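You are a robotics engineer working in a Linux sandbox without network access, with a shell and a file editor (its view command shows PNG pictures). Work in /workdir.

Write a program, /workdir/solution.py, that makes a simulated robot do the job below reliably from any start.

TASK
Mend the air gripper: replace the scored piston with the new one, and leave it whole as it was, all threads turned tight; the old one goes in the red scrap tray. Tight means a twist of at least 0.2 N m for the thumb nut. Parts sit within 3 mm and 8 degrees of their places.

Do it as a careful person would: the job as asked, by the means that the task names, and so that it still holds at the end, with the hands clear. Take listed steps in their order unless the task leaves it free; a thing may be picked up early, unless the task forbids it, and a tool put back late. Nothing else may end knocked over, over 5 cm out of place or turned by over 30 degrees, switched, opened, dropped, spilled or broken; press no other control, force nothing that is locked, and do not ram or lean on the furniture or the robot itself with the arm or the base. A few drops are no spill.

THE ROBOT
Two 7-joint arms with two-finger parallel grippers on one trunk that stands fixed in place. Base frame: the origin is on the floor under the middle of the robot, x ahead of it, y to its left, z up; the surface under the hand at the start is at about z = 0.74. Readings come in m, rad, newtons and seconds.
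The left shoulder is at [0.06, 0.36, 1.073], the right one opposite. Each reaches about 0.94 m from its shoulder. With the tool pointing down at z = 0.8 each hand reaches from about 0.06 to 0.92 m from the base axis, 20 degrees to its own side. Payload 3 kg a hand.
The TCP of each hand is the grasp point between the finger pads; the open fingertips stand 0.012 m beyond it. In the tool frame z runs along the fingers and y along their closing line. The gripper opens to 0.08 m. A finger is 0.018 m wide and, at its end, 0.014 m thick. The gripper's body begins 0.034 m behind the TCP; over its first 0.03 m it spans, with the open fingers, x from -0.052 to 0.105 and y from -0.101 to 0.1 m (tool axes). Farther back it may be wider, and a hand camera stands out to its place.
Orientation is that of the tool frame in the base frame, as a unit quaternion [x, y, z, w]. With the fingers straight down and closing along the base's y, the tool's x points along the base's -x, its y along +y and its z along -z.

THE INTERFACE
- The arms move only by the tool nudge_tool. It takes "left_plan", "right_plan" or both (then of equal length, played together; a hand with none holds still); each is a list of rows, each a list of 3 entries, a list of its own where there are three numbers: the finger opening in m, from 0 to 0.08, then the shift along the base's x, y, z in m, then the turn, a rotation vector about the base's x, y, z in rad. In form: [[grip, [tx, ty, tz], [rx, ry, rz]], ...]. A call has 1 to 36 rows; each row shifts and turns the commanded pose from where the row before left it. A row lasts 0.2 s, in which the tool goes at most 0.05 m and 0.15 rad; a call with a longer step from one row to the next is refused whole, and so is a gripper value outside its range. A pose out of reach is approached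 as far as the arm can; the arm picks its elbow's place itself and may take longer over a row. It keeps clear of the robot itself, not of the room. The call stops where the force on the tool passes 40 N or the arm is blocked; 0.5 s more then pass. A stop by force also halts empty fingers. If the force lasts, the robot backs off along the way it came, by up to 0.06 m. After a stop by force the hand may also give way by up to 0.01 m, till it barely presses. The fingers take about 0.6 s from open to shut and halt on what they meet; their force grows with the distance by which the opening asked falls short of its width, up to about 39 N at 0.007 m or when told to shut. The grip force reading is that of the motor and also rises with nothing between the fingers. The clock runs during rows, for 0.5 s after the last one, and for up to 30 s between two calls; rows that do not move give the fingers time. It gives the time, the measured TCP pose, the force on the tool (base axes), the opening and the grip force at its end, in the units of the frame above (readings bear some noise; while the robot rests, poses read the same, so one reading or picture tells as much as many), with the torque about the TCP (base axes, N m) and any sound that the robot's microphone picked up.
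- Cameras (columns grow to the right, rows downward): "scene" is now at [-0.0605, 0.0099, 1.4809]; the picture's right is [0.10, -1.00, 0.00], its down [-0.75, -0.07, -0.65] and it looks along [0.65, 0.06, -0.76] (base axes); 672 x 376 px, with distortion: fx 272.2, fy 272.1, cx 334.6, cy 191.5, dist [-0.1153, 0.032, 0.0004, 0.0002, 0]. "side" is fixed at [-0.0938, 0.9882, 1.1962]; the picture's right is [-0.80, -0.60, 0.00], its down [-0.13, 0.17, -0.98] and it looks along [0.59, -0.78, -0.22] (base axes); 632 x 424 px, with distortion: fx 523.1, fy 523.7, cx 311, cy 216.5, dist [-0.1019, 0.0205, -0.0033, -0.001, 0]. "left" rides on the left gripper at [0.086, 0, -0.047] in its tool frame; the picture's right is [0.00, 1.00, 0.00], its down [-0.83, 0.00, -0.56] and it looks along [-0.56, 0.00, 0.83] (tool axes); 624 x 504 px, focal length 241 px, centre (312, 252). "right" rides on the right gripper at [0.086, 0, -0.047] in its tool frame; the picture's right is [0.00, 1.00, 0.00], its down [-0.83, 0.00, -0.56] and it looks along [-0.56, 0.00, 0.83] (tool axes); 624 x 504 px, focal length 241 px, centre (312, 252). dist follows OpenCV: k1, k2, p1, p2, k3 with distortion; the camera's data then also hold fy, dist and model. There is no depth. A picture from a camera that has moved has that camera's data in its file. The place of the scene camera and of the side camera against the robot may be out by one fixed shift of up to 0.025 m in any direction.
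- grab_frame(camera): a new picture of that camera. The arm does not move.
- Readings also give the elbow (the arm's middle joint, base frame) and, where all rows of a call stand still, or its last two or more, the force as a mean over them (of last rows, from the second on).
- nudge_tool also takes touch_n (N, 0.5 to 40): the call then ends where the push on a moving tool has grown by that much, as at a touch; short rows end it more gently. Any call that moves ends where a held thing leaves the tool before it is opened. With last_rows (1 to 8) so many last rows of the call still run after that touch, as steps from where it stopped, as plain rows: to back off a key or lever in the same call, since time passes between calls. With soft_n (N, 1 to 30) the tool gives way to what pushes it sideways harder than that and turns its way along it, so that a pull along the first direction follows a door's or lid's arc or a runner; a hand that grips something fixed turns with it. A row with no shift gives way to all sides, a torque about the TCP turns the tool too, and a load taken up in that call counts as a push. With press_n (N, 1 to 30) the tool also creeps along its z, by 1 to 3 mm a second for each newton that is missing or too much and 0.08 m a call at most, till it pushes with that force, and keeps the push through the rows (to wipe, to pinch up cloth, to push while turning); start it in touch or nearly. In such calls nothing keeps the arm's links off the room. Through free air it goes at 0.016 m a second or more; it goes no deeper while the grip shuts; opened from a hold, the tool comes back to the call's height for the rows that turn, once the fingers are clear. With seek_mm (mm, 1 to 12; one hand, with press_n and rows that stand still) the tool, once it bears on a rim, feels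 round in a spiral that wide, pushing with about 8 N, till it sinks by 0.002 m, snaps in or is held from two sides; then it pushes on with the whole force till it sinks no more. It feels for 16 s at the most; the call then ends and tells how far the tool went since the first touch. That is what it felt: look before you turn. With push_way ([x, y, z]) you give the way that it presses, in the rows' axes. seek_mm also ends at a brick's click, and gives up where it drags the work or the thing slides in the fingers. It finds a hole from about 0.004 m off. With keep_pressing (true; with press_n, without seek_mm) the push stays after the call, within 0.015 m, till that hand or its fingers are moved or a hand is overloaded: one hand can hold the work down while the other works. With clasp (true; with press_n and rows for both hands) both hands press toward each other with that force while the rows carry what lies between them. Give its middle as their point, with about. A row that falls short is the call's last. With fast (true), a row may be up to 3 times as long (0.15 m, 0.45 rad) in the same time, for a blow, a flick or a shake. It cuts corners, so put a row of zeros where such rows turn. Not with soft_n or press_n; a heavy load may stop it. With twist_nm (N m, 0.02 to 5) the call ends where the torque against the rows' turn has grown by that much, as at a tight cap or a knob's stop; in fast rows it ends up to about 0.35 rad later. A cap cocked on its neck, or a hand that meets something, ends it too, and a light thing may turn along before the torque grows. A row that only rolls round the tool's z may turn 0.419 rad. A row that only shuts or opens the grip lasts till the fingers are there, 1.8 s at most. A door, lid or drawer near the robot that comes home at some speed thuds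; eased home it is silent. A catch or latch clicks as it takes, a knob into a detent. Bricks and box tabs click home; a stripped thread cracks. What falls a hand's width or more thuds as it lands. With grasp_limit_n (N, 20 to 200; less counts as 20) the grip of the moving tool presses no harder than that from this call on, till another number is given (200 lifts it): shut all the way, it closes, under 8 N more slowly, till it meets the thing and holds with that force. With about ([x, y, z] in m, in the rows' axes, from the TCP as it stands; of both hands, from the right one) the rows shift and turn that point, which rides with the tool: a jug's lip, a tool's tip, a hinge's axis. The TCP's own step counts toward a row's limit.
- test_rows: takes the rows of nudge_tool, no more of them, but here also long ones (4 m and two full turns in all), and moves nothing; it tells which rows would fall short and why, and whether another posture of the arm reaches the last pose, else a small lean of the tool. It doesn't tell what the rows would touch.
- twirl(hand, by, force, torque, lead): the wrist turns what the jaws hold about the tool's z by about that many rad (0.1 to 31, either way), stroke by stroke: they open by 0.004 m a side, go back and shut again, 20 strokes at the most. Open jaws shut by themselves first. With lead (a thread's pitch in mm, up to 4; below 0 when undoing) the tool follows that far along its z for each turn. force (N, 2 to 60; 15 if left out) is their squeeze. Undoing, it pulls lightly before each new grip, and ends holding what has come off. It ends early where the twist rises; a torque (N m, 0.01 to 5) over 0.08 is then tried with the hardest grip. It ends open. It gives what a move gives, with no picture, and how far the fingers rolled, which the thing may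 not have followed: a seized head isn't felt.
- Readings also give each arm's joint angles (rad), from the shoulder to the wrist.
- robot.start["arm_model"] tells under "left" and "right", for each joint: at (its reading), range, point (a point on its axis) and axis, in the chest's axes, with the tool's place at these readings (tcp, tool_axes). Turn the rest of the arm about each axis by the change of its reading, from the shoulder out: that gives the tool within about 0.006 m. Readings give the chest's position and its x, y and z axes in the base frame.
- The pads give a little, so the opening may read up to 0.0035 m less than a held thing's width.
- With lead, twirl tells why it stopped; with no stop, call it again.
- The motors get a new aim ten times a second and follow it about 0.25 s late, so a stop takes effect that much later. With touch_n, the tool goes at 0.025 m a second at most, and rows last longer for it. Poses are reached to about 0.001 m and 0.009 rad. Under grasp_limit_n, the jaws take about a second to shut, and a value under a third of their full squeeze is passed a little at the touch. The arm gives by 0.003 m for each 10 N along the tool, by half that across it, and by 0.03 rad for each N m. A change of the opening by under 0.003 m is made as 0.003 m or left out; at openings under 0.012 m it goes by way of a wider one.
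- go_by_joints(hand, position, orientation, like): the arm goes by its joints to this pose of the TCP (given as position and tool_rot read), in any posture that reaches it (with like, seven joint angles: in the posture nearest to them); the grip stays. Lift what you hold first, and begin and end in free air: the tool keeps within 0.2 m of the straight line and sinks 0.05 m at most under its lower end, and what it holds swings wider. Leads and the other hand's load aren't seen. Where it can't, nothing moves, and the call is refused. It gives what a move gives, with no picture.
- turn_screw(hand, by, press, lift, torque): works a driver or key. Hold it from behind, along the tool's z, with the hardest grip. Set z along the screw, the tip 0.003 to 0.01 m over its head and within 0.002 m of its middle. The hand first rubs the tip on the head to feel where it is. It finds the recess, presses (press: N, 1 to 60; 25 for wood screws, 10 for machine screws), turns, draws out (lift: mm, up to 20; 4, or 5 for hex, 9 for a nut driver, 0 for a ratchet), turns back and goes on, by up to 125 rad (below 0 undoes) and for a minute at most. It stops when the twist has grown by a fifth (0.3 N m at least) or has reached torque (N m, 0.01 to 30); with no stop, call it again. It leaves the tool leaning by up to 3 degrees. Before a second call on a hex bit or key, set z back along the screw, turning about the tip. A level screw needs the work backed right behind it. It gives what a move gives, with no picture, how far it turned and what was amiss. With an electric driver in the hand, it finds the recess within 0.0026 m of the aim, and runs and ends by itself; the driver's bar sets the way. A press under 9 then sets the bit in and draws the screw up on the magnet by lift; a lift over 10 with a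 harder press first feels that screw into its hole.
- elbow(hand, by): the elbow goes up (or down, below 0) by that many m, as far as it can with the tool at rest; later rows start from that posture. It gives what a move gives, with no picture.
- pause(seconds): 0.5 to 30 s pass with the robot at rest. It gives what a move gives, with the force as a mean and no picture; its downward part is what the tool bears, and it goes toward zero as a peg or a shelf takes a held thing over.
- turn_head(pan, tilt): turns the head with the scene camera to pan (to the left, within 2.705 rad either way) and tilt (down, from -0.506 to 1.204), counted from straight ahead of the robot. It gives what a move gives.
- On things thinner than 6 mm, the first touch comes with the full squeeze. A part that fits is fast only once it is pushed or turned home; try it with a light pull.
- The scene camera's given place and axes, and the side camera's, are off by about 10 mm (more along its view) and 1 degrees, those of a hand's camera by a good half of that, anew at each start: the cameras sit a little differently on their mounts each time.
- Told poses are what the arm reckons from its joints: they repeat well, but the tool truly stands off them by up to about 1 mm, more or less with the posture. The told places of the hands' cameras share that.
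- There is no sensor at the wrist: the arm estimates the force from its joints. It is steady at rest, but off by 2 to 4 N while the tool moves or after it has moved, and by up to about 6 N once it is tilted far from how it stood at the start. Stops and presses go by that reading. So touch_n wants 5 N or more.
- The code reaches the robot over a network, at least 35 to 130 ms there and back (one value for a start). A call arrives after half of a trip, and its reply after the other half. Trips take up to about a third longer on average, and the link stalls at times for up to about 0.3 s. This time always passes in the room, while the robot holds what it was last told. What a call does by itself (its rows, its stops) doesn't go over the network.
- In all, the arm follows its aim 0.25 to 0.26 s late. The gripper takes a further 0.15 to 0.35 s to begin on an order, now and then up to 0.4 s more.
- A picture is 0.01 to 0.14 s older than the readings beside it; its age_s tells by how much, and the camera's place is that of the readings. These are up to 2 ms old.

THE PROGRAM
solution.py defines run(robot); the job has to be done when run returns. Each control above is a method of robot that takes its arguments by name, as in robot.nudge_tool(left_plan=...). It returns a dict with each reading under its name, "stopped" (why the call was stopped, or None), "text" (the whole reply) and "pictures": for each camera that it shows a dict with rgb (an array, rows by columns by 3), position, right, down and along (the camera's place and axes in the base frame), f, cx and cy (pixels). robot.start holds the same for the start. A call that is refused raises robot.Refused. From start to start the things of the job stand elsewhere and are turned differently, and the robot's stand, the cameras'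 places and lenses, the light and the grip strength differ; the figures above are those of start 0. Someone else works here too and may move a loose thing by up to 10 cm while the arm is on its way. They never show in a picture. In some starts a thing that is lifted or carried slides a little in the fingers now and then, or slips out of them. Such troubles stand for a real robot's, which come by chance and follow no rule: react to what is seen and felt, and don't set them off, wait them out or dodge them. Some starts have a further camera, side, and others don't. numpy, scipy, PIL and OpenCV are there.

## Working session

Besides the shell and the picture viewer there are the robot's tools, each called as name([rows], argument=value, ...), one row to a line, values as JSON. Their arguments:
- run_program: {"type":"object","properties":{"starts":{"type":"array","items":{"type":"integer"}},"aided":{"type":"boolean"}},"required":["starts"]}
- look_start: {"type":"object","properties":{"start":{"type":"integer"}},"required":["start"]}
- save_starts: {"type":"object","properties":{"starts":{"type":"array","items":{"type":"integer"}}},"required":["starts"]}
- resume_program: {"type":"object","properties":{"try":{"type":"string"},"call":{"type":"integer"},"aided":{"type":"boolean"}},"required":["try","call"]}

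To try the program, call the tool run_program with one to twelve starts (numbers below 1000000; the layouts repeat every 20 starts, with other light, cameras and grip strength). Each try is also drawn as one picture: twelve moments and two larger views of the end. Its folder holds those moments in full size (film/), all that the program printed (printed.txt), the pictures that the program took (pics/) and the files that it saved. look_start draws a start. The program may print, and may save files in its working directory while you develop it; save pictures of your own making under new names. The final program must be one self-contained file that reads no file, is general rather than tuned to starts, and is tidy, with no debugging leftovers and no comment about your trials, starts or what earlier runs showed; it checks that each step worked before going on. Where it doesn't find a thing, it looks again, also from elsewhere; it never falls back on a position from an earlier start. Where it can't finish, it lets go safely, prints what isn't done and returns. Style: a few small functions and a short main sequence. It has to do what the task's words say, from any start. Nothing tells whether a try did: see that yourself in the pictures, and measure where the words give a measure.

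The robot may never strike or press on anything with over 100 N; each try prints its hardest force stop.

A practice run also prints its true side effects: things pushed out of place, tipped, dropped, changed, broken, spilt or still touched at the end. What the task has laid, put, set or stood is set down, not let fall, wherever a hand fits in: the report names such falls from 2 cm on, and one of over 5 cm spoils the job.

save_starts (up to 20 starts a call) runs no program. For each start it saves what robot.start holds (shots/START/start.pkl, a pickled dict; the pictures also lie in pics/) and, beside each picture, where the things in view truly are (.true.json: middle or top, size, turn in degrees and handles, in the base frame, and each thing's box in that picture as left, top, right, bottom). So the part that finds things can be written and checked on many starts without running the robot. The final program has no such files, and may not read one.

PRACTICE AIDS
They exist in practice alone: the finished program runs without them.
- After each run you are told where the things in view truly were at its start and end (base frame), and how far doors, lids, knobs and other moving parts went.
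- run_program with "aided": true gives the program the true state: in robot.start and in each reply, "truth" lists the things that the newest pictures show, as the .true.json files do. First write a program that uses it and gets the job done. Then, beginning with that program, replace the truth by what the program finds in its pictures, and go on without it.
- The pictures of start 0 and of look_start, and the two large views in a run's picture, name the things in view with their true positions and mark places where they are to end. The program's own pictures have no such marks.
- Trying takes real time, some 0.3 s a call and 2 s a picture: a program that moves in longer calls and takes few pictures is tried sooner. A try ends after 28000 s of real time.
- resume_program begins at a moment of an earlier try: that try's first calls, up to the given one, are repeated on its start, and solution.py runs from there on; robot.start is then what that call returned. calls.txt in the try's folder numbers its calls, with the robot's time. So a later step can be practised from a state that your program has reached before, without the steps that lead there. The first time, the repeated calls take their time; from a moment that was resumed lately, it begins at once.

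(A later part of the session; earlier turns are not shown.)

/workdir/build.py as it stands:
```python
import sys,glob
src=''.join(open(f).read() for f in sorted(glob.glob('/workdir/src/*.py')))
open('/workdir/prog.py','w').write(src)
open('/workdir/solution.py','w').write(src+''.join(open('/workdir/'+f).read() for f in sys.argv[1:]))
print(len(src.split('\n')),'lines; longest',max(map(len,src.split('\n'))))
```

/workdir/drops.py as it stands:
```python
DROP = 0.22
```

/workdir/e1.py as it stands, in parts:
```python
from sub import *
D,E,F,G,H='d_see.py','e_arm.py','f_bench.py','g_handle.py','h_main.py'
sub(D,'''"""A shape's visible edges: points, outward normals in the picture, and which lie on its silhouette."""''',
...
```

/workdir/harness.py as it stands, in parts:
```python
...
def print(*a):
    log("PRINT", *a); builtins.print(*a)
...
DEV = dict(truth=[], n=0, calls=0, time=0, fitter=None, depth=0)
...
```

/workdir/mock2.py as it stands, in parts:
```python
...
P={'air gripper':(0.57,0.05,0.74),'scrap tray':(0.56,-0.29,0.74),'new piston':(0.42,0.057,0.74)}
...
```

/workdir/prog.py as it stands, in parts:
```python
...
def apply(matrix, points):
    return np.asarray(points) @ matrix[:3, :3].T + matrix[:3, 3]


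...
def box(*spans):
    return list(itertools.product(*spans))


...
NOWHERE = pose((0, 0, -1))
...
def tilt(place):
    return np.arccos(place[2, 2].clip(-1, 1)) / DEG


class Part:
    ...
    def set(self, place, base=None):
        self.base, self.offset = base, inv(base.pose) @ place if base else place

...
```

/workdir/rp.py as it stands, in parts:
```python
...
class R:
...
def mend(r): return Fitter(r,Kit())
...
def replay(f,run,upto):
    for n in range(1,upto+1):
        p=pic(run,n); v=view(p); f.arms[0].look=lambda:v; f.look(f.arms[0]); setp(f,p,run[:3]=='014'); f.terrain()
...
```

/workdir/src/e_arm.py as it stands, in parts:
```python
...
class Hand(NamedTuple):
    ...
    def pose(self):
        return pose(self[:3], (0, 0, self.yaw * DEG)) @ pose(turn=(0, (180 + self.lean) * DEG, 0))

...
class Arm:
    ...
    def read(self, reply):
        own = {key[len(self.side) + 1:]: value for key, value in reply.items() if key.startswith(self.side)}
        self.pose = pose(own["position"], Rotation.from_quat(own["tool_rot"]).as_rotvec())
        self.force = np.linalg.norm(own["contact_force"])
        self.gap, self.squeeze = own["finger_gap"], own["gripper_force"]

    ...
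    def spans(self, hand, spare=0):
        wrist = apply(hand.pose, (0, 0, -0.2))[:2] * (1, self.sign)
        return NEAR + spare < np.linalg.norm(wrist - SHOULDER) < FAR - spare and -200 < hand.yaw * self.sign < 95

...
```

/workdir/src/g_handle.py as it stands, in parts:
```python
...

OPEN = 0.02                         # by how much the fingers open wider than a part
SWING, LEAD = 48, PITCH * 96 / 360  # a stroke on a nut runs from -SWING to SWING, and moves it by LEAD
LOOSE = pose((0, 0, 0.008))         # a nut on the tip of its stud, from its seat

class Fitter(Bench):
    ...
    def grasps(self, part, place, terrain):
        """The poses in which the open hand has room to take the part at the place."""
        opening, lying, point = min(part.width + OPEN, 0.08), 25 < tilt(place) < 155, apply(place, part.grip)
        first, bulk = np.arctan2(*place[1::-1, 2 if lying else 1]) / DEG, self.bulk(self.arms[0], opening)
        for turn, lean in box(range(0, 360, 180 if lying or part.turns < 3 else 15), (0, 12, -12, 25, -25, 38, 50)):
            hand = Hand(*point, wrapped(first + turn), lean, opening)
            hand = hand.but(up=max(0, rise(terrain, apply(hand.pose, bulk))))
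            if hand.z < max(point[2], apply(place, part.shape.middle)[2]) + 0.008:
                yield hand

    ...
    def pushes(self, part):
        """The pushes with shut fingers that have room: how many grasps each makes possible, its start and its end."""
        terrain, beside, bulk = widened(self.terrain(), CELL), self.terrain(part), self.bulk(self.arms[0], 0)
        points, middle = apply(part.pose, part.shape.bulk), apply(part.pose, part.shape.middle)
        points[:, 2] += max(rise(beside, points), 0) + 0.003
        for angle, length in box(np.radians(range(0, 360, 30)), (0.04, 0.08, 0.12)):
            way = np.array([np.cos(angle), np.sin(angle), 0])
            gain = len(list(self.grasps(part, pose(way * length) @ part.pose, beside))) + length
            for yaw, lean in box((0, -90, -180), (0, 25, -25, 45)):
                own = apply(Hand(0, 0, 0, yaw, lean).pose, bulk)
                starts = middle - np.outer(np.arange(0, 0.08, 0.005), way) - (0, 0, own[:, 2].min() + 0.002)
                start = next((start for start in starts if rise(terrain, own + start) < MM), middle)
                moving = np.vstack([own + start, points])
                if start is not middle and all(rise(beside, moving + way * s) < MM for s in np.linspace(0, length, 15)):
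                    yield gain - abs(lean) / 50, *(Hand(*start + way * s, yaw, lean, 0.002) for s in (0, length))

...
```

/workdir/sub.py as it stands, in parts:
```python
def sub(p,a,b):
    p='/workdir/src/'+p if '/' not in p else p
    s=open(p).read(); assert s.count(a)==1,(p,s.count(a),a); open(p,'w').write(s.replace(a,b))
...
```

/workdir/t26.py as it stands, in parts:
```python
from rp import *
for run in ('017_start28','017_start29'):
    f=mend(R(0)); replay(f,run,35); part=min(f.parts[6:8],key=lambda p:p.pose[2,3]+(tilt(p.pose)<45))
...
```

View /workdir/v/a.png

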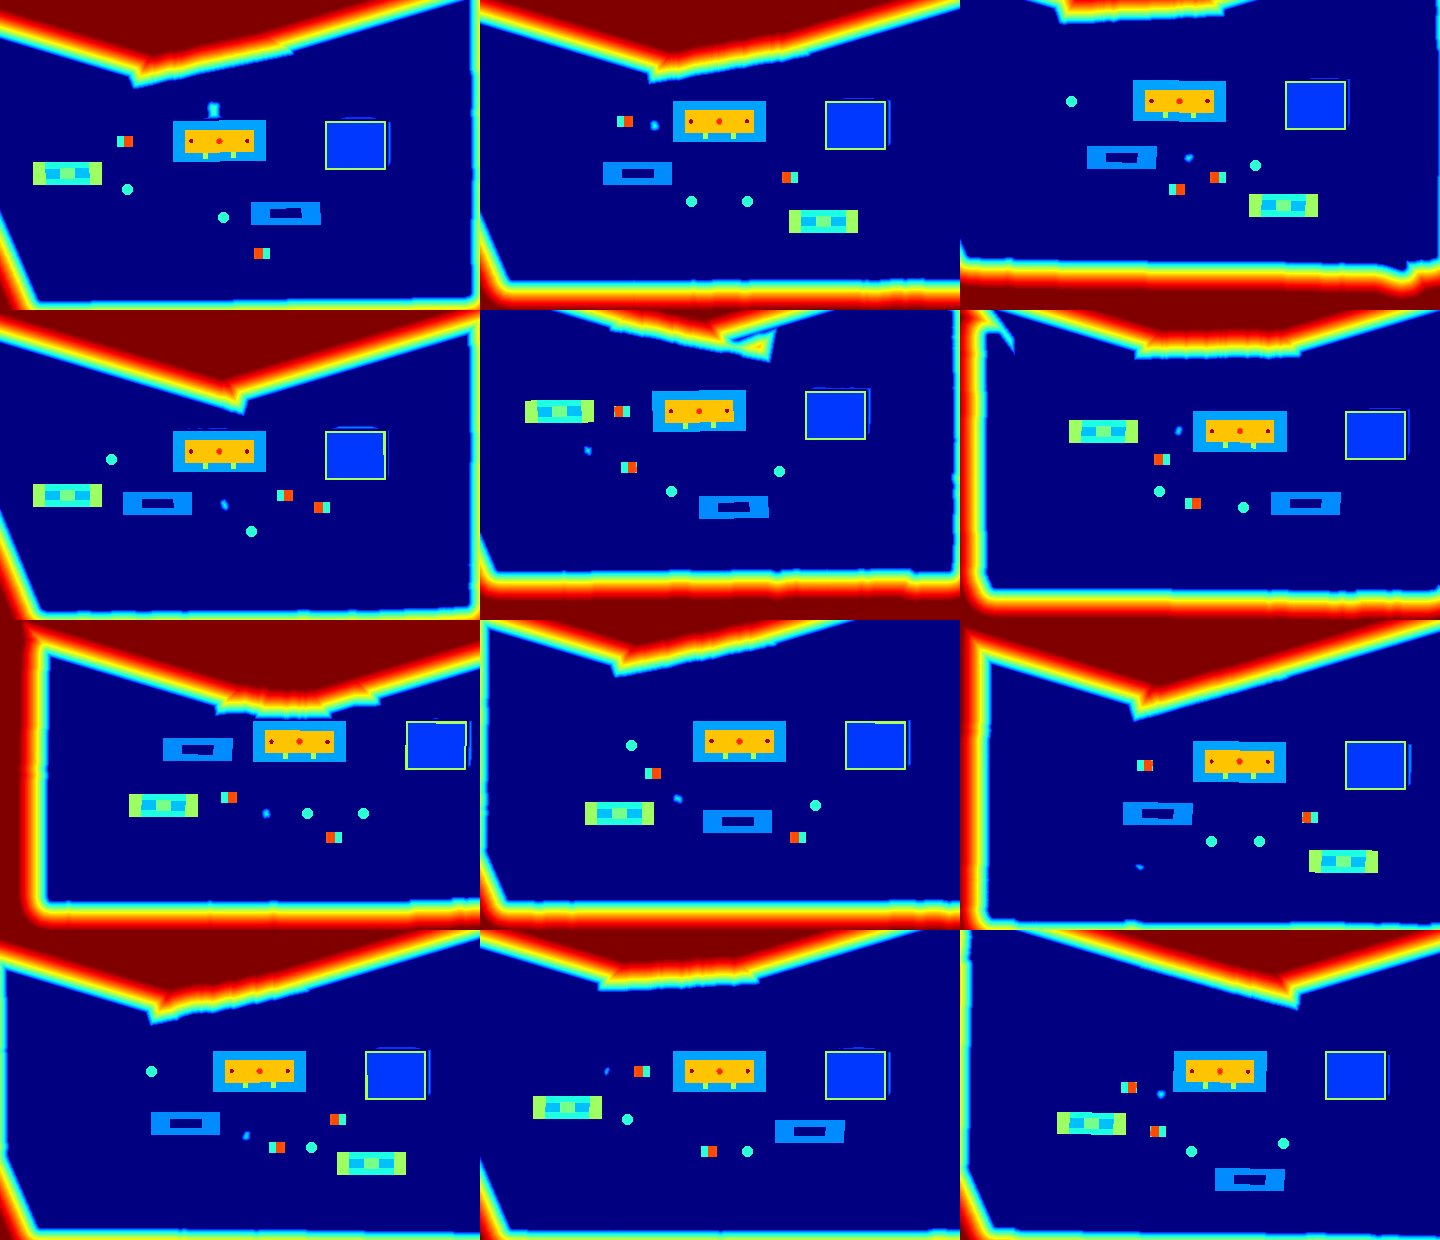

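```bash
cd /workdir; python3 build.py harness.py drops.py; timeout 500 python3 mock2.py; grep -v '^    \. \|^   pic' /tmp/mk/log.txt | grep -v 'fit \|examine\|hold\|lowered' | cut -c1-150 | tail -40; timeout 300 python3 - <<'E'
from rp import *
for run in ('017_start28','017_start29'):
    f=mend(R(0)); replay(f,run,35); part=min(f.parts[6:8],key=lambda p:p.pose[2,3]+(tilt(p.pose)<45))
    for q in f.parts[6:]:
        if q is not part: q.set(NOWHERE)
    t=time.time(); P=sorted(f.pushes(part),reverse=True); print(run,len(P),'%.1fs'%(time.time()-t),apply(part.pose,part.shape.middle)*1000,f.body.pose[:3,3]*1000)
    for c,a,b in P[:4]: print('  %.3f'%c,np.array(a)*[1000,1000,1000,1,1,1],np.array(b[:3])*1000,f.arms[0].spans(a),f.arms[0].spans(b))
E
```

```text
926 lines; longest 120
Trying again: the left hand was stopped on its way, or has lost its load.
CRASH KeyError('left_finger_gap')
         ~~~~^^^^^^^^^^^^
  File "/workdir/solution.py", line 919, in run
    build_up(fitter, kit)
    ~~~~~~~~^^^^^^^^^^^^^
  File "/workdir/mock2.py", line 35, in bu
    def bu(f,k): f.up=1; ob(f,k)
                         ~~^^^^^
  File "/workdir/solution.py", line 907, in build_up
    fitter.bring(part, kit.body)
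    ~~~~~~~~~~~~^^^^^^^^^^^^^^^^
  File "/workdir/solution.py", line 974, in g
    r = f(*a, **k)
  File "/workdir/solution.py", line 786, in bring
    if not (base and self.put(arm, part, base, goal)):
                     ~~~~~~~~^^^^^^^^^^^^^^^^^^^^^^^
  File "/workdir/solution.py", line 729, in put
    hand = (base is not self.body or arm is self.arms[0]) and self.carry(arm, part, aim)
                                                              ~~~~~~~~~~^^^^^^^^^^^^^^^^
  File "/workdir/solution.py", line 698, in carry
    self.travel(arm, hand.but(grip=0))
    ~~~~~~~~~~~^^^^^^^^^^^^^^^^^^^^^^^
  File "/workdir/solution.py", line 974, in g
    r = f(*a, **k)
  File "/workdir/solution.py", line 496, in travel
    if arm.move(path[0], step=0.008, touch_n=20) or arm.move(*path[1:]) if loaded else arm.move(*path):
       ~~~~~~~~^^^^^^^^^^^^^^^^^^^^^^^^^^^^^^^^^
  File "/workdir/solution.py", line 974, in g
    r = f(*a, **k)
  File "/workdir/solution.py", line 329, in move
    reply = self.robot.nudge_tool(**self.plan(rows), **stops)
  File "/workdir/solution.py", line 950, in call
    rep = k == 'nudge_tool' and DEV.get('drop') and inject(s.r, kw) or getattr(s.r, k)(**kw); DEV['calls'] += 1
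                                                    ~~~~~~^^^^^^^^^
  File "/workdir/solution.py", line 959, in inject
    DEV['drop'] = None; key = [k for k in kw if k.endswith('_plan')][0]; rows = kw[key]; gap = DEV['last'][key[:-4] + 'finger_gap']
                                                                                               ~~~~~~~~~~~^^^^^^^^^^^^^^^^^^^^^^^^^
KeyError: 'left_finger_gap'

PRINT CRASH KeyError('left_finger_gap')
END 141.0 calls 352 wall 5 cpu 6
017_start28 60 2.2s [471.5   19.57 759.49] [570.05  -0.17 740.  ]
  13.620 [499.    67.2  773.77   0.   -25.     0.  ] [439.   -36.72 773.77] True True
  13.620 [499.   -28.06 773.77   0.   -25.     0.  ] [439.    75.86 773.77] True True
  13.620 [ 499.    -28.06  772.82 -180.     25.      0.  ] [439.    75.86 772.82] True True
  13.620 [497.48  34.57 773.77   0.   -25.     0.  ] [393.55 -25.43 773.77] True True
017_start29 3 2.1s [495.03  48.7  761.71] [570.05  49.85 740.  ]
  -0.460 [ 516.68   61.2   775.04 -180.     25.      0.  ] [482.04  41.2  775.04] True True
  -0.460 [495.03 -16.3  775.99   0.   -25.     0.  ] [495.03  23.7  775.99] True True
  -0.860 [ 495.03  -16.3   774.92 -180.     45.      0.  ] [495.03  23.7  774.92] True True
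```

```bash
cd /workdir; timeout 60 python3 - <<'E'
from sub import *
sub('/workdir/harness.py',"gap = DEV['last'][key[:-4] + 'finger_gap']","gap = DEV['fitter'].arms[key[0] == 'r'].gap")
sub('g_handle.py','15), (0, 12, -12, 25, -25, 38, 50)):','15), LEANS):')
sub('g_handle.py','box((0, -90, -180), (0, 25, -25, 45))','box((0, -90, -180), LEANS)')
sub('g_handle.py','''LOOSE = pose''','''LEANS = 0, 12, -12, 25, -25, 38, 50
LOOSE = pose''')
s=open('src/g_handle.py').read(); s=s.replace('LEANS = 0, 12, -12, 25, -25, 38, 50\n','').replace('OPEN = 0.02 ','LEANS = 0, 12, -12, 25, -25, 38, 50\nOPEN = 0.02 '); open('src/g_handle.py','w').write(s)
E
python3 build.py harness.py drops.py; timeout 500 python3 mock2.py; grep -v '^    \. \|^   pic' /tmp/mk/log.txt | grep -v 'fit \|examine\|hold\|lowered' | cut -c1-150 | tail -20; timeout 300 python3 - <<'E'
from rp import *
for run in ('017_start29',):
    f=mend(R(0)); replay(f,run,35); part=min(f.parts[6:8],key=lambda p:p.pose[2,3]+(tilt(p.pose)<45))
    for q in f.parts[6:]:
        if q is not part: q.set(NOWHERE)
    t=time.time(); P=sorted(f.pushes(part),reverse=True); print(run,len(P),'%.1fs'%(time.time()-t),apply(part.pose,part.shape.middle)*1000,f.body.pose[:3,3]*1000)
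    for c,a,b in P[:4]: print('  %.3f'%c,np.array(a)*[1000,1000,1000,1,1,1],np.array(b[:3])*1000,f.arms[0].spans(a),f.arms[0].spans(b))
E
```

```text
927 lines; longest 120
Trying again: the left hand was stopped on its way, or has lost its load.
Trying again: the left hand was stopped on its way, or has lost its load.
Trying again: the left hand was stopped on its way, or has lost its load.
Trying again: the left hand was stopped on its way, or has lost its load.
Trying again: the left hand was stopped on its way, or has lost its load.
BRING guide plate -> air gripper t=122.0 c303 wall=5
BRING wedge -> air gripper t=134.0 c331 wall=6
BRING jaw -> air gripper t=136.0 c339 wall=6
INJECT at row 0 of 3 lift
PRINT Trying again: the left hand was stopped on its way, or has lost its load.
BRING jaw -> air gripper t=159.0 c386 wall=6
BRING cover plate -> air gripper t=170.0 c413 wall=6
BRING thumb nut -> air gripper t=182.0 c441 wall=7
INJECT at row 2 of 12 across
PRINT Trying again: the left hand was stopped on its way, or has lost its load.
INJECT at row 4 of 9 across
PRINT Trying again: the left hand was stopped on its way, or has lost its load.
INJECT at row 0 of 3 lift
PRINT Trying again: the left hand was stopped on its way, or has lost its load.
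  twirl True rolled None yaw -42 t=278.0 rose to the torque asked for
  twirl True rolled None yaw -42 t=279.0 rose to the torque asked for
BRING thumb nut -> air gripper t=282.0 c593 wall=8
  twirl True rolled None yaw -42 t=331.0 rose to the torque asked for
  twirl True rolled None yaw -42 t=332.0 rose to the torque asked for
END 337.0 calls 666 wall 8 cpu 9
017_start29 6 3.2s [495.03  48.7  761.71] [570.05  49.85 740.  ]
  -0.200 [495.03 -16.3  774.12   0.   -12.     0.  ] [495.03  23.7  774.12] True True
  -0.460 [ 516.68   61.2   775.04 -180.     25.      0.  ] [482.04  41.2  775.04] True True
  -0.460 [495.03 -16.3  775.99   0.   -25.     0.  ] [495.03  23.7  775.99] True True
  -0.720 [ 495.03  108.7   775.17 -180.     38.      0.  ] [495.03  68.7  775.17] True True
```

run_program(starts=[42,43,44,45,46,47,48,49,50,51,54,60], aided=true)

```text
start 42: the program ran to its end; ended at 1459 s after 814 calls; force stops 1, the hardest at 40 N; side effects: none; picture: runs/020_start42/film.png
truly, at the start (base frame, m): new piston middle [0.527, 0.127, 0.77], turned -173.0 degrees; guide plate middle [0.67, 0.15, 0.813], turned -90.0 degrees; brass wedge middle [0.67, 0.15, 0.82], turned -90.0 degrees; gripper jaw middle [0.67, 0.119, 0.847], turned -90.0 degrees; gripper jaw middle [0.67, 0.181, 0.847], turned 90.0 degrees; cover plate middle [0.67, 0.15, 0.834], turned -90.0 degrees; thumb nut middle [0.67, 0.22, 0.848], turned -90.0 degrees; thumb nut middle [0.67, 0.08, 0.848], turned -90.0 degrees; scrap top [0.66, -0.19, 0.744], turned -90.0 degrees; red scrap tray middle [0.66, -0.19, 0.757], turned -90.0 degrees
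truly, at the end (base frame, m): new piston middle [0.67, 0.15, 0.794], turned -173.0 degrees; guide plate middle [0.67, 0.151, 0.813], turned -90.0 degrees; brass wedge middle [0.67, 0.15, 0.82], turned -90.0 degrees; gripper jaw middle [0.67, 0.119, 0.847], turned -90.0 degrees; gripper jaw middle [0.671, 0.18, 0.847], turned 90.0 degrees; cover plate middle [0.67, 0.151, 0.834], turned -90.0 degrees; thumb nut middle [0.67, 0.22, 0.848], turned -154.0 degrees; thumb nut middle [0.67, 0.08, 0.848], turned -106.0 degrees; scored piston middle [0.66, -0.19, 0.774], turned -90.0 degrees; scrap top [0.66, -0.19, 0.744], turned -90.0 degrees
Trying again: the left hand was stopped on its way, or has lost its load.
Trying again: there was no room to grasp the cover plate.
Trying again: the left hand was stopped on its way, or has lost its load.

start 43: the program ran to its end; ended at 1252 s after 702 calls; force stops 0; side effects: none; picture: runs/020_start43/film.png
truly, at the start (base frame, m): new piston middle [0.436, 0.134, 0.77], turned 161.0 degrees; guide plate middle [0.57, 0.15, 0.813], turned -90.0 degrees; brass wedge middle [0.57, 0.15, 0.82], turned -90.0 degrees; gripper jaw middle [0.57, 0.119, 0.847], turned -90.0 degrees; gripper jaw middle [0.57, 0.181, 0.847], turned 90.0 degrees; cover plate middle [0.57, 0.15, 0.834], turned -90.0 degrees; thumb nut middle [0.57, 0.22, 0.848], turned -90.0 degrees; thumb nut middle [0.57, 0.08, 0.848], turned -90.0 degrees; scrap top [0.56, -0.19, 0.744], turned -90.0 degrees; red scrap tray middle [0.56, -0.19, 0.757], turned -90.0 degrees; leaflet middle [0.805, 0.254, 0.873], turned -108.0 degrees
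truly, at the end (base frame, m): new piston middle [0.57, 0.15, 0.794], turned 162.0 degrees; guide plate middle [0.571, 0.15, 0.813], turned -90.0 degrees; brass wedge middle [0.57, 0.15, 0.82], turned -91.0 degrees; gripper jaw middle [0.57, 0.12, 0.847], turned -90.0 degrees; gripper jaw middle [0.57, 0.181, 0.847], turned 90.0 degrees; cover plate middle [0.571, 0.15, 0.834], turned -90.0 degrees; thumb nut middle [0.57, 0.22, 0.848], turned -115.0 degrees; thumb nut middle [0.57, 0.08, 0.848], turned -110.0 degrees; scored piston middle [0.56, -0.19, 0.774], turned -90.0 degrees; scrap top [0.56, -0.19, 0.744], turned -90.0 degrees
Trying again: the left hand was stopped on its way, or has lost its load.

start 44: the program ran to its end; ended at 1531 s after 864 calls; force stops 1, the hardest at 40 N; side effects: none; picture: runs/020_start44/film.png
truly, at the start (base frame, m): new piston middle [0.571, 0.425, 0.77], turned 139.0 degrees; guide plate middle [0.67, 0.15, 0.813], turned -90.0 degrees; brass wedge middle [0.67, 0.15, 0.82], turned -90.0 degrees; gripper jaw middle [0.67, 0.119, 0.847], turned -90.0 degrees; gripper jaw middle [0.67, 0.18, 0.847], turned 90.0 degrees; cover plate middle [0.67, 0.15, 0.834], turned -90.0 degrees; thumb nut middle [0.67, 0.22, 0.848], turned -90.0 degrees; thumb nut middle [0.67, 0.08, 0.848], turned -90.0 degrees; scrap top [0.66, -0.19, 0.744], turned -90.0 degrees; red scrap tray middle [0.66, -0.19, 0.757], turned -90.0 degrees
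truly, at the end (base frame, m): new piston middle [0.67, 0.15, 0.794], turned 142.0 degrees; guide plate middle [0.67, 0.15, 0.813], turned -90.0 degrees; brass wedge middle [0.67, 0.149, 0.82], turned -90.0 degrees; gripper jaw middle [0.67, 0.119, 0.847], turned -90.0 degrees; gripper jaw middle [0.67, 0.181, 0.847], turned 90.0 degrees; cover plate middle [0.67, 0.15, 0.834], turned -90.0 degrees; thumb nut middle [0.67, 0.22, 0.848], turned -145.0 degrees; thumb nut middle [0.67, 0.08, 0.848], turned 120.0 degrees; scored piston middle [0.659, -0.19, 0.774], turned -91.0 degrees; scrap top [0.66, -0.19, 0.744], turned -90.0 degrees
Trying again: the left hand was stopped on its way, or has lost its load.
Trying again: the left hand was stopped on its way, or has lost its load.
Trying again: the left hand was stopped on its way, or has lost its load.
Trying again: the left hand was stopped on its way, or has lost its load.
Trying again: the left hand was stopped on its way, or has lost its load.

start 45: the program ran to its end; ended at 1368 s after 773 calls; force stops 0; side effects: none; picture: runs/020_start45/film.png
truly, at the start (base frame, m): new piston middle [0.617, 0.152, 0.77], turned -157.0 degrees; guide plate middle [0.62, 0.0, 0.813], turned -90.0 degrees; brass wedge middle [0.62, 0.0, 0.82], turned -90.0 degrees; gripper jaw middle [0.62, -0.031, 0.847], turned -90.0 degrees; gripper jaw middle [0.62, 0.031, 0.847], turned 90.0 degrees; cover plate middle [0.62, 0.0, 0.834], turned -90.0 degrees; thumb nut middle [0.62, 0.07, 0.848], turned -90.0 degrees; thumb nut middle [0.62, -0.07, 0.848], turned -90.0 degrees; scrap top [0.61, -0.34, 0.744], turned -90.0 degrees; red scrap tray middle [0.61, -0.34, 0.757], turned -90.0 degrees
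truly, at the end (base frame, m): new piston middle [0.62, 0.001, 0.794], turned -156.0 degrees; guide plate middle [0.62, 0.0, 0.813], turned -90.0 degrees; gripper jaw middle [0.62, -0.03, 0.847], turned -90.0 degrees; gripper jaw middle [0.62, 0.032, 0.847], turned 90.0 degrees; cover plate middle [0.62, 0.0, 0.834], turned -90.0 degrees; thumb nut middle [0.62, 0.07, 0.848], turned -113.0 degrees; thumb nut middle [0.62, -0.07, 0.848], turned -113.0 degrees; scored piston middle [0.61, -0.34, 0.774], turned -90.0 degrees; scrap top [0.61, -0.34, 0.744], turned -90.0 degrees; red scrap tray middle [0.61, -0.34, 0.757], turned -90.0 degrees
Trying again: the left hand was stopped on its way, or has lost its load.
Trying again: the left hand was stopped on its way, or has lost its load.

start 46: the program ran to its end; ended at 959 s after 568 calls; force stops 1, the hardest at 40 N; side effects: none; picture: runs/020_start46/film.png
truly, at the start (base frame, m): new piston middle [0.439, 0.031, 0.77], turned -68.0 degrees; guide plate middle [0.62, -0.05, 0.813], turned -90.0 degrees; brass wedge middle [0.62, -0.05, 0.82], turned -90.0 degrees; gripper jaw middle [0.62, -0.081, 0.847], turned -90.0 degrees; gripper jaw middle [0.62, -0.02, 0.847], turned 90.0 degrees; cover plate middle [0.62, -0.05, 0.834], turned -90.0 degrees; thumb nut middle [0.62, 0.02, 0.848], turned -90.0 degrees; thumb nut middle [0.62, -0.12, 0.848], turned -90.0 degrees; scrap top [0.61, -0.39, 0.744], turned -90.0 degrees; red scrap tray middle [0.61, -0.39, 0.757], turned -90.0 degrees; leaflet middle [0.787, -0.041, 0.873], turned -87.0 degrees
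truly, at the end (base frame, m): new piston middle [0.62, -0.05, 0.794], turned -68.0 degrees; guide plate middle [0.442, -0.068, 0.757], turned -90.0 degrees; brass wedge middle [0.544, -0.113, 0.748], turned 170.0 degrees; gripper jaw middle [0.397, -0.053, 0.779], turned -109.0 degrees; gripper jaw middle [0.5, -0.213, 0.779], turned 90.0 degrees; cover plate middle [0.61, 0.204, 0.744], turned -90.0 degrees; thumb nut middle [0.46, 0.14, 0.75], turned -99.0 degrees; thumb nut middle [0.403, -0.156, 0.753], turned -80.0 degrees; scored piston middle [0.61, -0.39, 0.774], turned -90.0 degrees; scrap top [0.61, -0.39, 0.744], turned -90.0 degrees; red scrap tray middle [0.61, -0.39, 0.757], turned -90.0 degrees
Trying again: the left hand was stopped on its way, or has lost its load.
Trying again: there was no room to grasp the guide plate.
Trying again: there was no room to grasp the guide plate.
Trying again: there was no room to grasp the guide plate.
Trying again: there was no room to grasp the guide plate.
Trying again: there was no room to grasp the guide plate.
Trying again: there was no room to grasp the guide plate.
Trying again: there was no room to grasp the guide plate.
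Trying again: there was no room to grasp the guide plate.
Trying again: there was no room to grasp the guide plate.
Trying again: there was no room to grasp the guide plate.
Trying again: there was no room to grasp the guide plate.
The air gripper is not mended: the guide plate is not in its place.

start 47: the program ran to its end; ended at 2804 s after 1557 calls; force stops 0; side effects: none; picture: runs/020_start47/film.png
truly, at the start (base frame, m): new piston middle [0.475, 0.202, 0.77], turned -138.0 degrees; guide plate middle [0.62, 0.05, 0.813], turned -90.0 degrees; brass wedge middle [0.62, 0.05, 0.82], turned -90.0 degrees; gripper jaw middle [0.62, 0.019, 0.847], turned -90.0 degrees; gripper jaw middle [0.62, 0.081, 0.847], turned 90.0 degrees; cover plate middle [0.62, 0.05, 0.834], turned -90.0 degrees; thumb nut middle [0.62, 0.12, 0.848], turned -90.0 degrees; thumb nut middle [0.62, -0.02, 0.848], turned -90.0 degrees; scrap top [0.61, -0.29, 0.744], turned -90.0 degrees; red scrap tray middle [0.61, -0.29, 0.757], turned -90.0 degrees; leaflet middle [0.907, 0.174, 0.873], turned -79.0 degrees
truly, at the end (base frame, m): new piston middle [0.475, 0.202, 0.77], turned -138.0 degrees; guide plate middle [0.62, 0.049, 0.813], turned -90.0 degrees; brass wedge middle [0.619, 0.049, 0.82], turned -89.0 degrees; gripper jaw middle [0.62, 0.026, 0.848], turned -90.0 degrees; gripper jaw middle [0.6, 0.066, 0.841], turned 89.0 degrees; cover plate middle [0.349, 0.044, 0.744], turned -90.0 degrees; thumb nut middle [0.62, 0.319, 0.75], turned -91.0 degrees; thumb nut middle [0.43, -0.08, 0.75], turned -92.0 degrees; scrap top [0.61, -0.29, 0.744], turned -90.0 degrees
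Trying again: the left hand was stopped on its way, or has lost its load.
Trying again: the jaw cannot be found.
Trying again: the jaw cannot be found.
Trying again: the jaw cannot be found.
Trying again: the jaw cannot be found.
Trying again: the jaw cannot be found.
Trying again: the jaw cannot be found.
Trying again: the jaw cannot be found.
Trying again: the jaw cannot be found.
Trying again: the jaw cannot be found.
Trying again: the jaw cannot be found.
Trying again: the jaw cannot be found.
The air gripper is not mended: the jaw is not in its place.

start 48: the program ran to its end; ended at 1413 s after 902 calls; force stops 0; side effects: none; picture: runs/020_start48/film.png
truly, at the start (base frame, m): new piston middle [0.31, 0.248, 0.77], turned 90.0 degrees; guide plate middle [0.57, 0.0, 0.813], turned -90.0 degrees; brass wedge middle [0.57, 0.0, 0.82], turned -90.0 degrees; gripper jaw middle [0.57, -0.031, 0.847], turned -90.0 degrees; gripper jaw middle [0.57, 0.03, 0.847], turned 90.0 degrees; cover plate middle [0.57, 0.0, 0.834], turned -90.0 degrees; thumb nut middle [0.57, 0.07, 0.848], turned -90.0 degrees; thumb nut middle [0.57, -0.07, 0.848], turned -90.0 degrees; scrap top [0.56, -0.34, 0.744], turned -90.0 degrees; leaflet middle [0.809, 0.095, 0.873], turned -74.0 degrees; red scrap tray middle [0.56, -0.34, 0.757], turned -90.0 degrees
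truly, at the end (base frame, m): new piston middle [0.571, 0.0, 0.794], turned 87.0 degrees; guide plate middle [0.571, -0.001, 0.813], turned 90.0 degrees; brass wedge middle [0.57, 0.0, 0.82], turned 90.0 degrees; gripper jaw middle [0.571, -0.031, 0.847], turned -89.0 degrees; gripper jaw middle [0.528, 0.225, 0.752], turned 147.0 degrees; cover plate middle [0.342, -0.096, 0.744], turned -90.0 degrees; thumb nut middle [0.371, 0.06, 0.75], turned -99.0 degrees; thumb nut middle [0.438, -0.091, 0.75], turned -76.0 degrees; scored piston middle [0.561, -0.34, 0.774], turned -90.0 degrees; scrap top [0.56, -0.34, 0.744], turned -90.0 degrees; red scrap tray middle [0.56, -0.34, 0.757], turned -90.0 degrees
Trying again: the left hand was stopped on its way, or has lost its load.
Trying again: the left hand was stopped on its way, or has lost its load.
Trying again: the right hand was stopped on its way, or has lost its load.
Trying again: the right hand was stopped on its way, or has lost its load.
Trying again: the left hand was stopped on its way, or has lost its load.
Trying again: the left hand was stopped on its way, or has lost its load.
Trying again: the left hand was stopped on its way, or has lost its load.
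Trying again: the left hand was stopped on its way, or has lost its load.
Trying again: there was no room to grasp the jaw.
Trying again: the left hand has met something on its way down.
Trying again: the left hand has met something on its way down.
Trying again: the left hand has met something on its way down.
Trying again: the left hand has met something on its way down.
Trying again: the left hand has met something on its way down.
Trying again: the left hand has met something on its way down.
Trying again: the left hand has met something on its way down.
Trying again: the left hand has met something on its way down.
Trying again: the left hand has met something on its way down.
The air gripper is not mended: the jaw is not in its place.

start 49: the program ran to its end; ended at 945 s after 499 calls; force stops 0; side effects: none; picture: runs/020_start49/film.png
truly, at the start (base frame, m): new piston middle [0.408, 0.084, 0.77], turned -4.0 degrees; guide plate middle [0.57, 0.05, 0.813], turned -90.0 degrees; brass wedge middle [0.57, 0.05, 0.82], turned -90.0 degrees; gripper jaw middle [0.57, 0.019, 0.847], turned -90.0 degrees; gripper jaw middle [0.57, 0.08, 0.847], turned 90.0 degrees; cover plate middle [0.57, 0.05, 0.834], turned -90.0 degrees; thumb nut middle [0.57, 0.12, 0.848], turned -90.0 degrees; thumb nut middle [0.57, -0.02, 0.848], turned -90.0 degrees; scrap top [0.56, -0.29, 0.744], turned -90.0 degrees; red scrap tray middle [0.56, -0.29, 0.757], turned -90.0 degrees; leaflet middle [0.811, 0.14, 0.873], turned -78.0 degrees
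truly, at the end (base frame, m): new piston middle [0.408, 0.084, 0.77], turned -4.0 degrees; guide plate middle [0.57, 0.049, 0.813], turned -89.0 degrees; brass wedge middle [0.57, 0.05, 0.82], turned -90.0 degrees; gripper jaw middle [0.459, -0.112, 0.779], turned 90.0 degrees; gripper jaw middle [0.28, 0.004, 0.752], turned 21.0 degrees; cover plate middle [0.439, 0.244, 0.744], turned -90.0 degrees; thumb nut middle [0.56, 0.32, 0.75], turned -92.0 degrees; thumb nut middle [0.298, 0.006, 0.752], turned -69.0 degrees; scrap top [0.56, -0.29, 0.744], turned -90.0 degrees; red scrap tray middle [0.56, -0.29, 0.757], turned -90.0 degrees
Trying again: the left hand was stopped on its way, or has lost its load.
Trying again: the left hand was stopped on its way, or has lost its load.
Trying again: there was no room to grasp the jaw.
Trying again: the right hand has met something on its way down.
Trying again: the right hand has met something on its way down.
Trying again: the right hand has met something on its way down.
Trying again: the right hand has met something on its way down.
Trying again: the right hand has met something on its way down.
Trying again: the right hand has met something on its way down.
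Trying again: the right hand has met something on its way down.
Trying again: the right hand has met something on its way down.
Trying again: the right hand has met something on its way down.
Trying again: the right hand has met something on its way down.
Trying again: the right hand has met something on its way down.
The air gripper is not mended: the jaw is not in its place.

start 50: the program ran to its end; ended at 999 s after 627 calls; force stops 0; side effects: none; picture: runs/020_start50/film.png
truly, at the start (base frame, m): new piston middle [0.572, 0.385, 0.77], turned -122.0 degrees; guide plate middle [0.57, 0.1, 0.813], turned -90.0 degrees; brass wedge middle [0.57, 0.1, 0.82], turned -90.0 degrees; gripper jaw middle [0.57, 0.069, 0.847], turned -90.0 degrees; gripper jaw middle [0.57, 0.131, 0.847], turned 90.0 degrees; cover plate middle [0.57, 0.1, 0.834], turned -90.0 degrees; thumb nut middle [0.57, 0.17, 0.848], turned -90.0 degrees; thumb nut middle [0.57, 0.03, 0.848], turned -90.0 degrees; scrap top [0.56, -0.24, 0.744], turned -90.0 degrees; red scrap tray middle [0.56, -0.24, 0.757], turned -90.0 degrees; leaflet middle [0.867, 0.204, 0.873], turned -88.0 degrees
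truly, at the end (base frame, m): new piston middle [0.57, 0.1, 0.794], turned -122.0 degrees; guide plate middle [0.57, 0.101, 0.813], turned -90.0 degrees; brass wedge middle [0.57, 0.1, 0.82], turned -90.0 degrees; gripper jaw middle [0.57, 0.069, 0.847], turned -90.0 degrees; gripper jaw middle [0.291, -0.097, 0.759], turned -91.0 degrees; cover plate middle [0.469, 0.404, 0.744], turned -91.0 degrees; thumb nut middle [0.39, 0.081, 0.75], turned -88.0 degrees; thumb nut middle [0.38, -0.03, 0.75], turned -93.0 degrees; scored piston middle [0.56, -0.24, 0.774], turned -90.0 degrees; scrap top [0.56, -0.24, 0.744], turned -90.0 degrees
Trying again: the left hand was stopped on its way, or has lost its load.
Trying again: the left hand was stopped on its way, or has lost its load.
Trying again: the left hand was stopped on its way, or has lost its load.
Trying again: the left hand was stopped on its way, or has lost its load.
Trying again: the left hand was stopped on its way, or has lost its load.
Trying again: the left hand was stopped on its way, or has lost its load.
Trying again: the left hand was stopped on its way, or has lost its load.
Trying again: the left hand was stopped on its way, or has lost its load.
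Trying again: the left hand was stopped on its way, or has lost its load.
Trying again: the left hand was stopped on its way, or has lost its load.
Trying again: the left hand was stopped on its way, or has lost its load.
Trying again: the left hand was stopped on its way, or has lost its load.
Trying again: the left hand was stopped on its way, or has lost its load.
The air gripper is not mended: the jaw is not in its place.

start 51: the program ran to its end; ended at 1455 s after 811 calls; force stops 0; side effects: none; picture: runs/020_start51/film.png
truly, at the start (base frame, m): new piston middle [0.512, 0.195, 0.77], turned -114.0 degrees; guide plate middle [0.57, 0.05, 0.813], turned -90.0 degrees; brass wedge middle [0.57, 0.05, 0.82], turned -90.0 degrees; gripper jaw middle [0.57, 0.019, 0.847], turned -90.0 degrees; gripper jaw middle [0.57, 0.08, 0.847], turned 90.0 degrees; cover plate middle [0.57, 0.05, 0.834], turned -90.0 degrees; thumb nut middle [0.57, 0.12, 0.848], turned -90.0 degrees; thumb nut middle [0.57, -0.02, 0.848], turned -90.0 degrees; scrap top [0.56, -0.29, 0.744], turned -90.0 degrees; red scrap tray middle [0.56, -0.29, 0.757], turned -90.0 degrees; leaflet middle [0.86, 0.032, 0.873], turned -105.0 degrees
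truly, at the end (base frame, m): new piston middle [0.57, 0.05, 0.794], turned -115.0 degrees; guide plate middle [0.57, 0.05, 0.813], turned -90.0 degrees; brass wedge middle [0.57, 0.05, 0.82], turned -90.0 degrees; gripper jaw middle [0.57, 0.019, 0.847], turned -90.0 degrees; gripper jaw middle [0.57, 0.08, 0.847], turned 90.0 degrees; cover plate middle [0.57, 0.049, 0.834], turned -90.0 degrees; thumb nut middle [0.57, 0.12, 0.848], turned -116.0 degrees; thumb nut middle [0.57, -0.02, 0.848], turned -46.0 degrees; scored piston middle [0.56, -0.29, 0.774], turned -90.0 degrees; scrap top [0.56, -0.29, 0.744], turned -90.0 degrees; red scrap tray middle [0.56, -0.29, 0.757], turned -90.0 degrees
Trying again: the left hand was stopped on its way, or has lost its load.
Trying again: the left hand was stopped on its way, or has lost its load.
Trying again: the left hand was stopped on its way, or has lost its load.
Trying again: there was no room to grasp the guide plate.
Trying again: the left hand was stopped on its way, or has lost its load.

start 54: the program ran to its end; ended at 1375 s after 768 calls; force stops 0; side effects: none; picture: runs/020_start54/film.png
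truly, at the start (base frame, m): new piston middle [0.667, 0.109, 0.77], turned -148.0 degrees; guide plate middle [0.57, 0.15, 0.813], turned -90.0 degrees; brass wedge middle [0.57, 0.15, 0.82], turned -90.0 degrees; gripper jaw middle [0.57, 0.119, 0.847], turned -90.0 degrees; gripper jaw middle [0.57, 0.18, 0.847], turned 90.0 degrees; cover plate middle [0.57, 0.15, 0.834], turned -90.0 degrees; thumb nut middle [0.57, 0.22, 0.848], turned -90.0 degrees; thumb nut middle [0.57, 0.08, 0.848], turned -90.0 degrees; scrap top [0.56, -0.19, 0.744], turned -90.0 degrees; red scrap tray middle [0.56, -0.19, 0.757], turned -90.0 degrees
truly, at the end (base frame, m): new piston middle [0.57, 0.15, 0.794], turned -146.0 degrees; guide plate middle [0.57, 0.149, 0.813], turned -90.0 degrees; brass wedge middle [0.57, 0.15, 0.82], turned -91.0 degrees; gripper jaw middle [0.57, 0.12, 0.847], turned -90.0 degrees; gripper jaw middle [0.57, 0.18, 0.847], turned 90.0 degrees; cover plate middle [0.57, 0.149, 0.834], turned -90.0 degrees; thumb nut middle [0.57, 0.22, 0.848], turned -106.0 degrees; thumb nut middle [0.57, 0.08, 0.848], turned -112.0 degrees; scored piston middle [0.56, -0.19, 0.774], turned -89.0 degrees; scrap top [0.56, -0.19, 0.744], turned -90.0 degrees
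Trying again: the left hand was stopped on its way, or has lost its load.
Trying again: the left hand was stopped on its way, or has lost its load.
Trying again: the left hand was stopped on its way, or has lost its load.
Trying again: the left hand was stopped on its way, or has lost its load.
Trying again: the left hand was stopped on its way, or has lost its load.

start 60: the program ran to its end; ended at 1238 s after 707 calls; force stops 0; side effects: none; picture: runs/020_start60/film.png
truly, at the start (base frame, m): new piston middle [0.652, 0.164, 0.77], turned 118.0 degrees; guide plate middle [0.57, 0.15, 0.813], turned -90.0 degrees; brass wedge middle [0.57, 0.15, 0.82], turned -90.0 degrees; gripper jaw middle [0.57, 0.119, 0.847], turned -90.0 degrees; gripper jaw middle [0.57, 0.18, 0.847], turned 90.0 degrees; cover plate middle [0.57, 0.15, 0.834], turned -90.0 degrees; thumb nut middle [0.57, 0.22, 0.848], turned -90.0 degrees; thumb nut middle [0.57, 0.08, 0.848], turned -90.0 degrees; scrap top [0.56, -0.19, 0.744], turned -90.0 degrees; red scrap tray middle [0.56, -0.19, 0.757], turned -90.0 degrees
truly, at the end (base frame, m): new piston middle [0.57, 0.149, 0.794], turned 118.0 degrees; guide plate middle [0.57, 0.149, 0.813], turned -90.0 degrees; brass wedge middle [0.57, 0.149, 0.82], turned -90.0 degrees; gripper jaw middle [0.57, 0.119, 0.847], turned -90.0 degrees; gripper jaw middle [0.571, 0.18, 0.847], turned 90.0 degrees; cover plate middle [0.57, 0.15, 0.834], turned -91.0 degrees; thumb nut middle [0.57, 0.22, 0.848], turned -116.0 degrees; thumb nut middle [0.57, 0.08, 0.848], turned -111.0 degrees; scored piston middle [0.557, -0.194, 0.758], turned 52.0 degrees; scrap top [0.56, -0.19, 0.744], turned -90.0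 degrees
Trying again: the left hand was stopped on its way, or has lost its load.
Trying again: the left hand was stopped on its way, or has lost its load.
```

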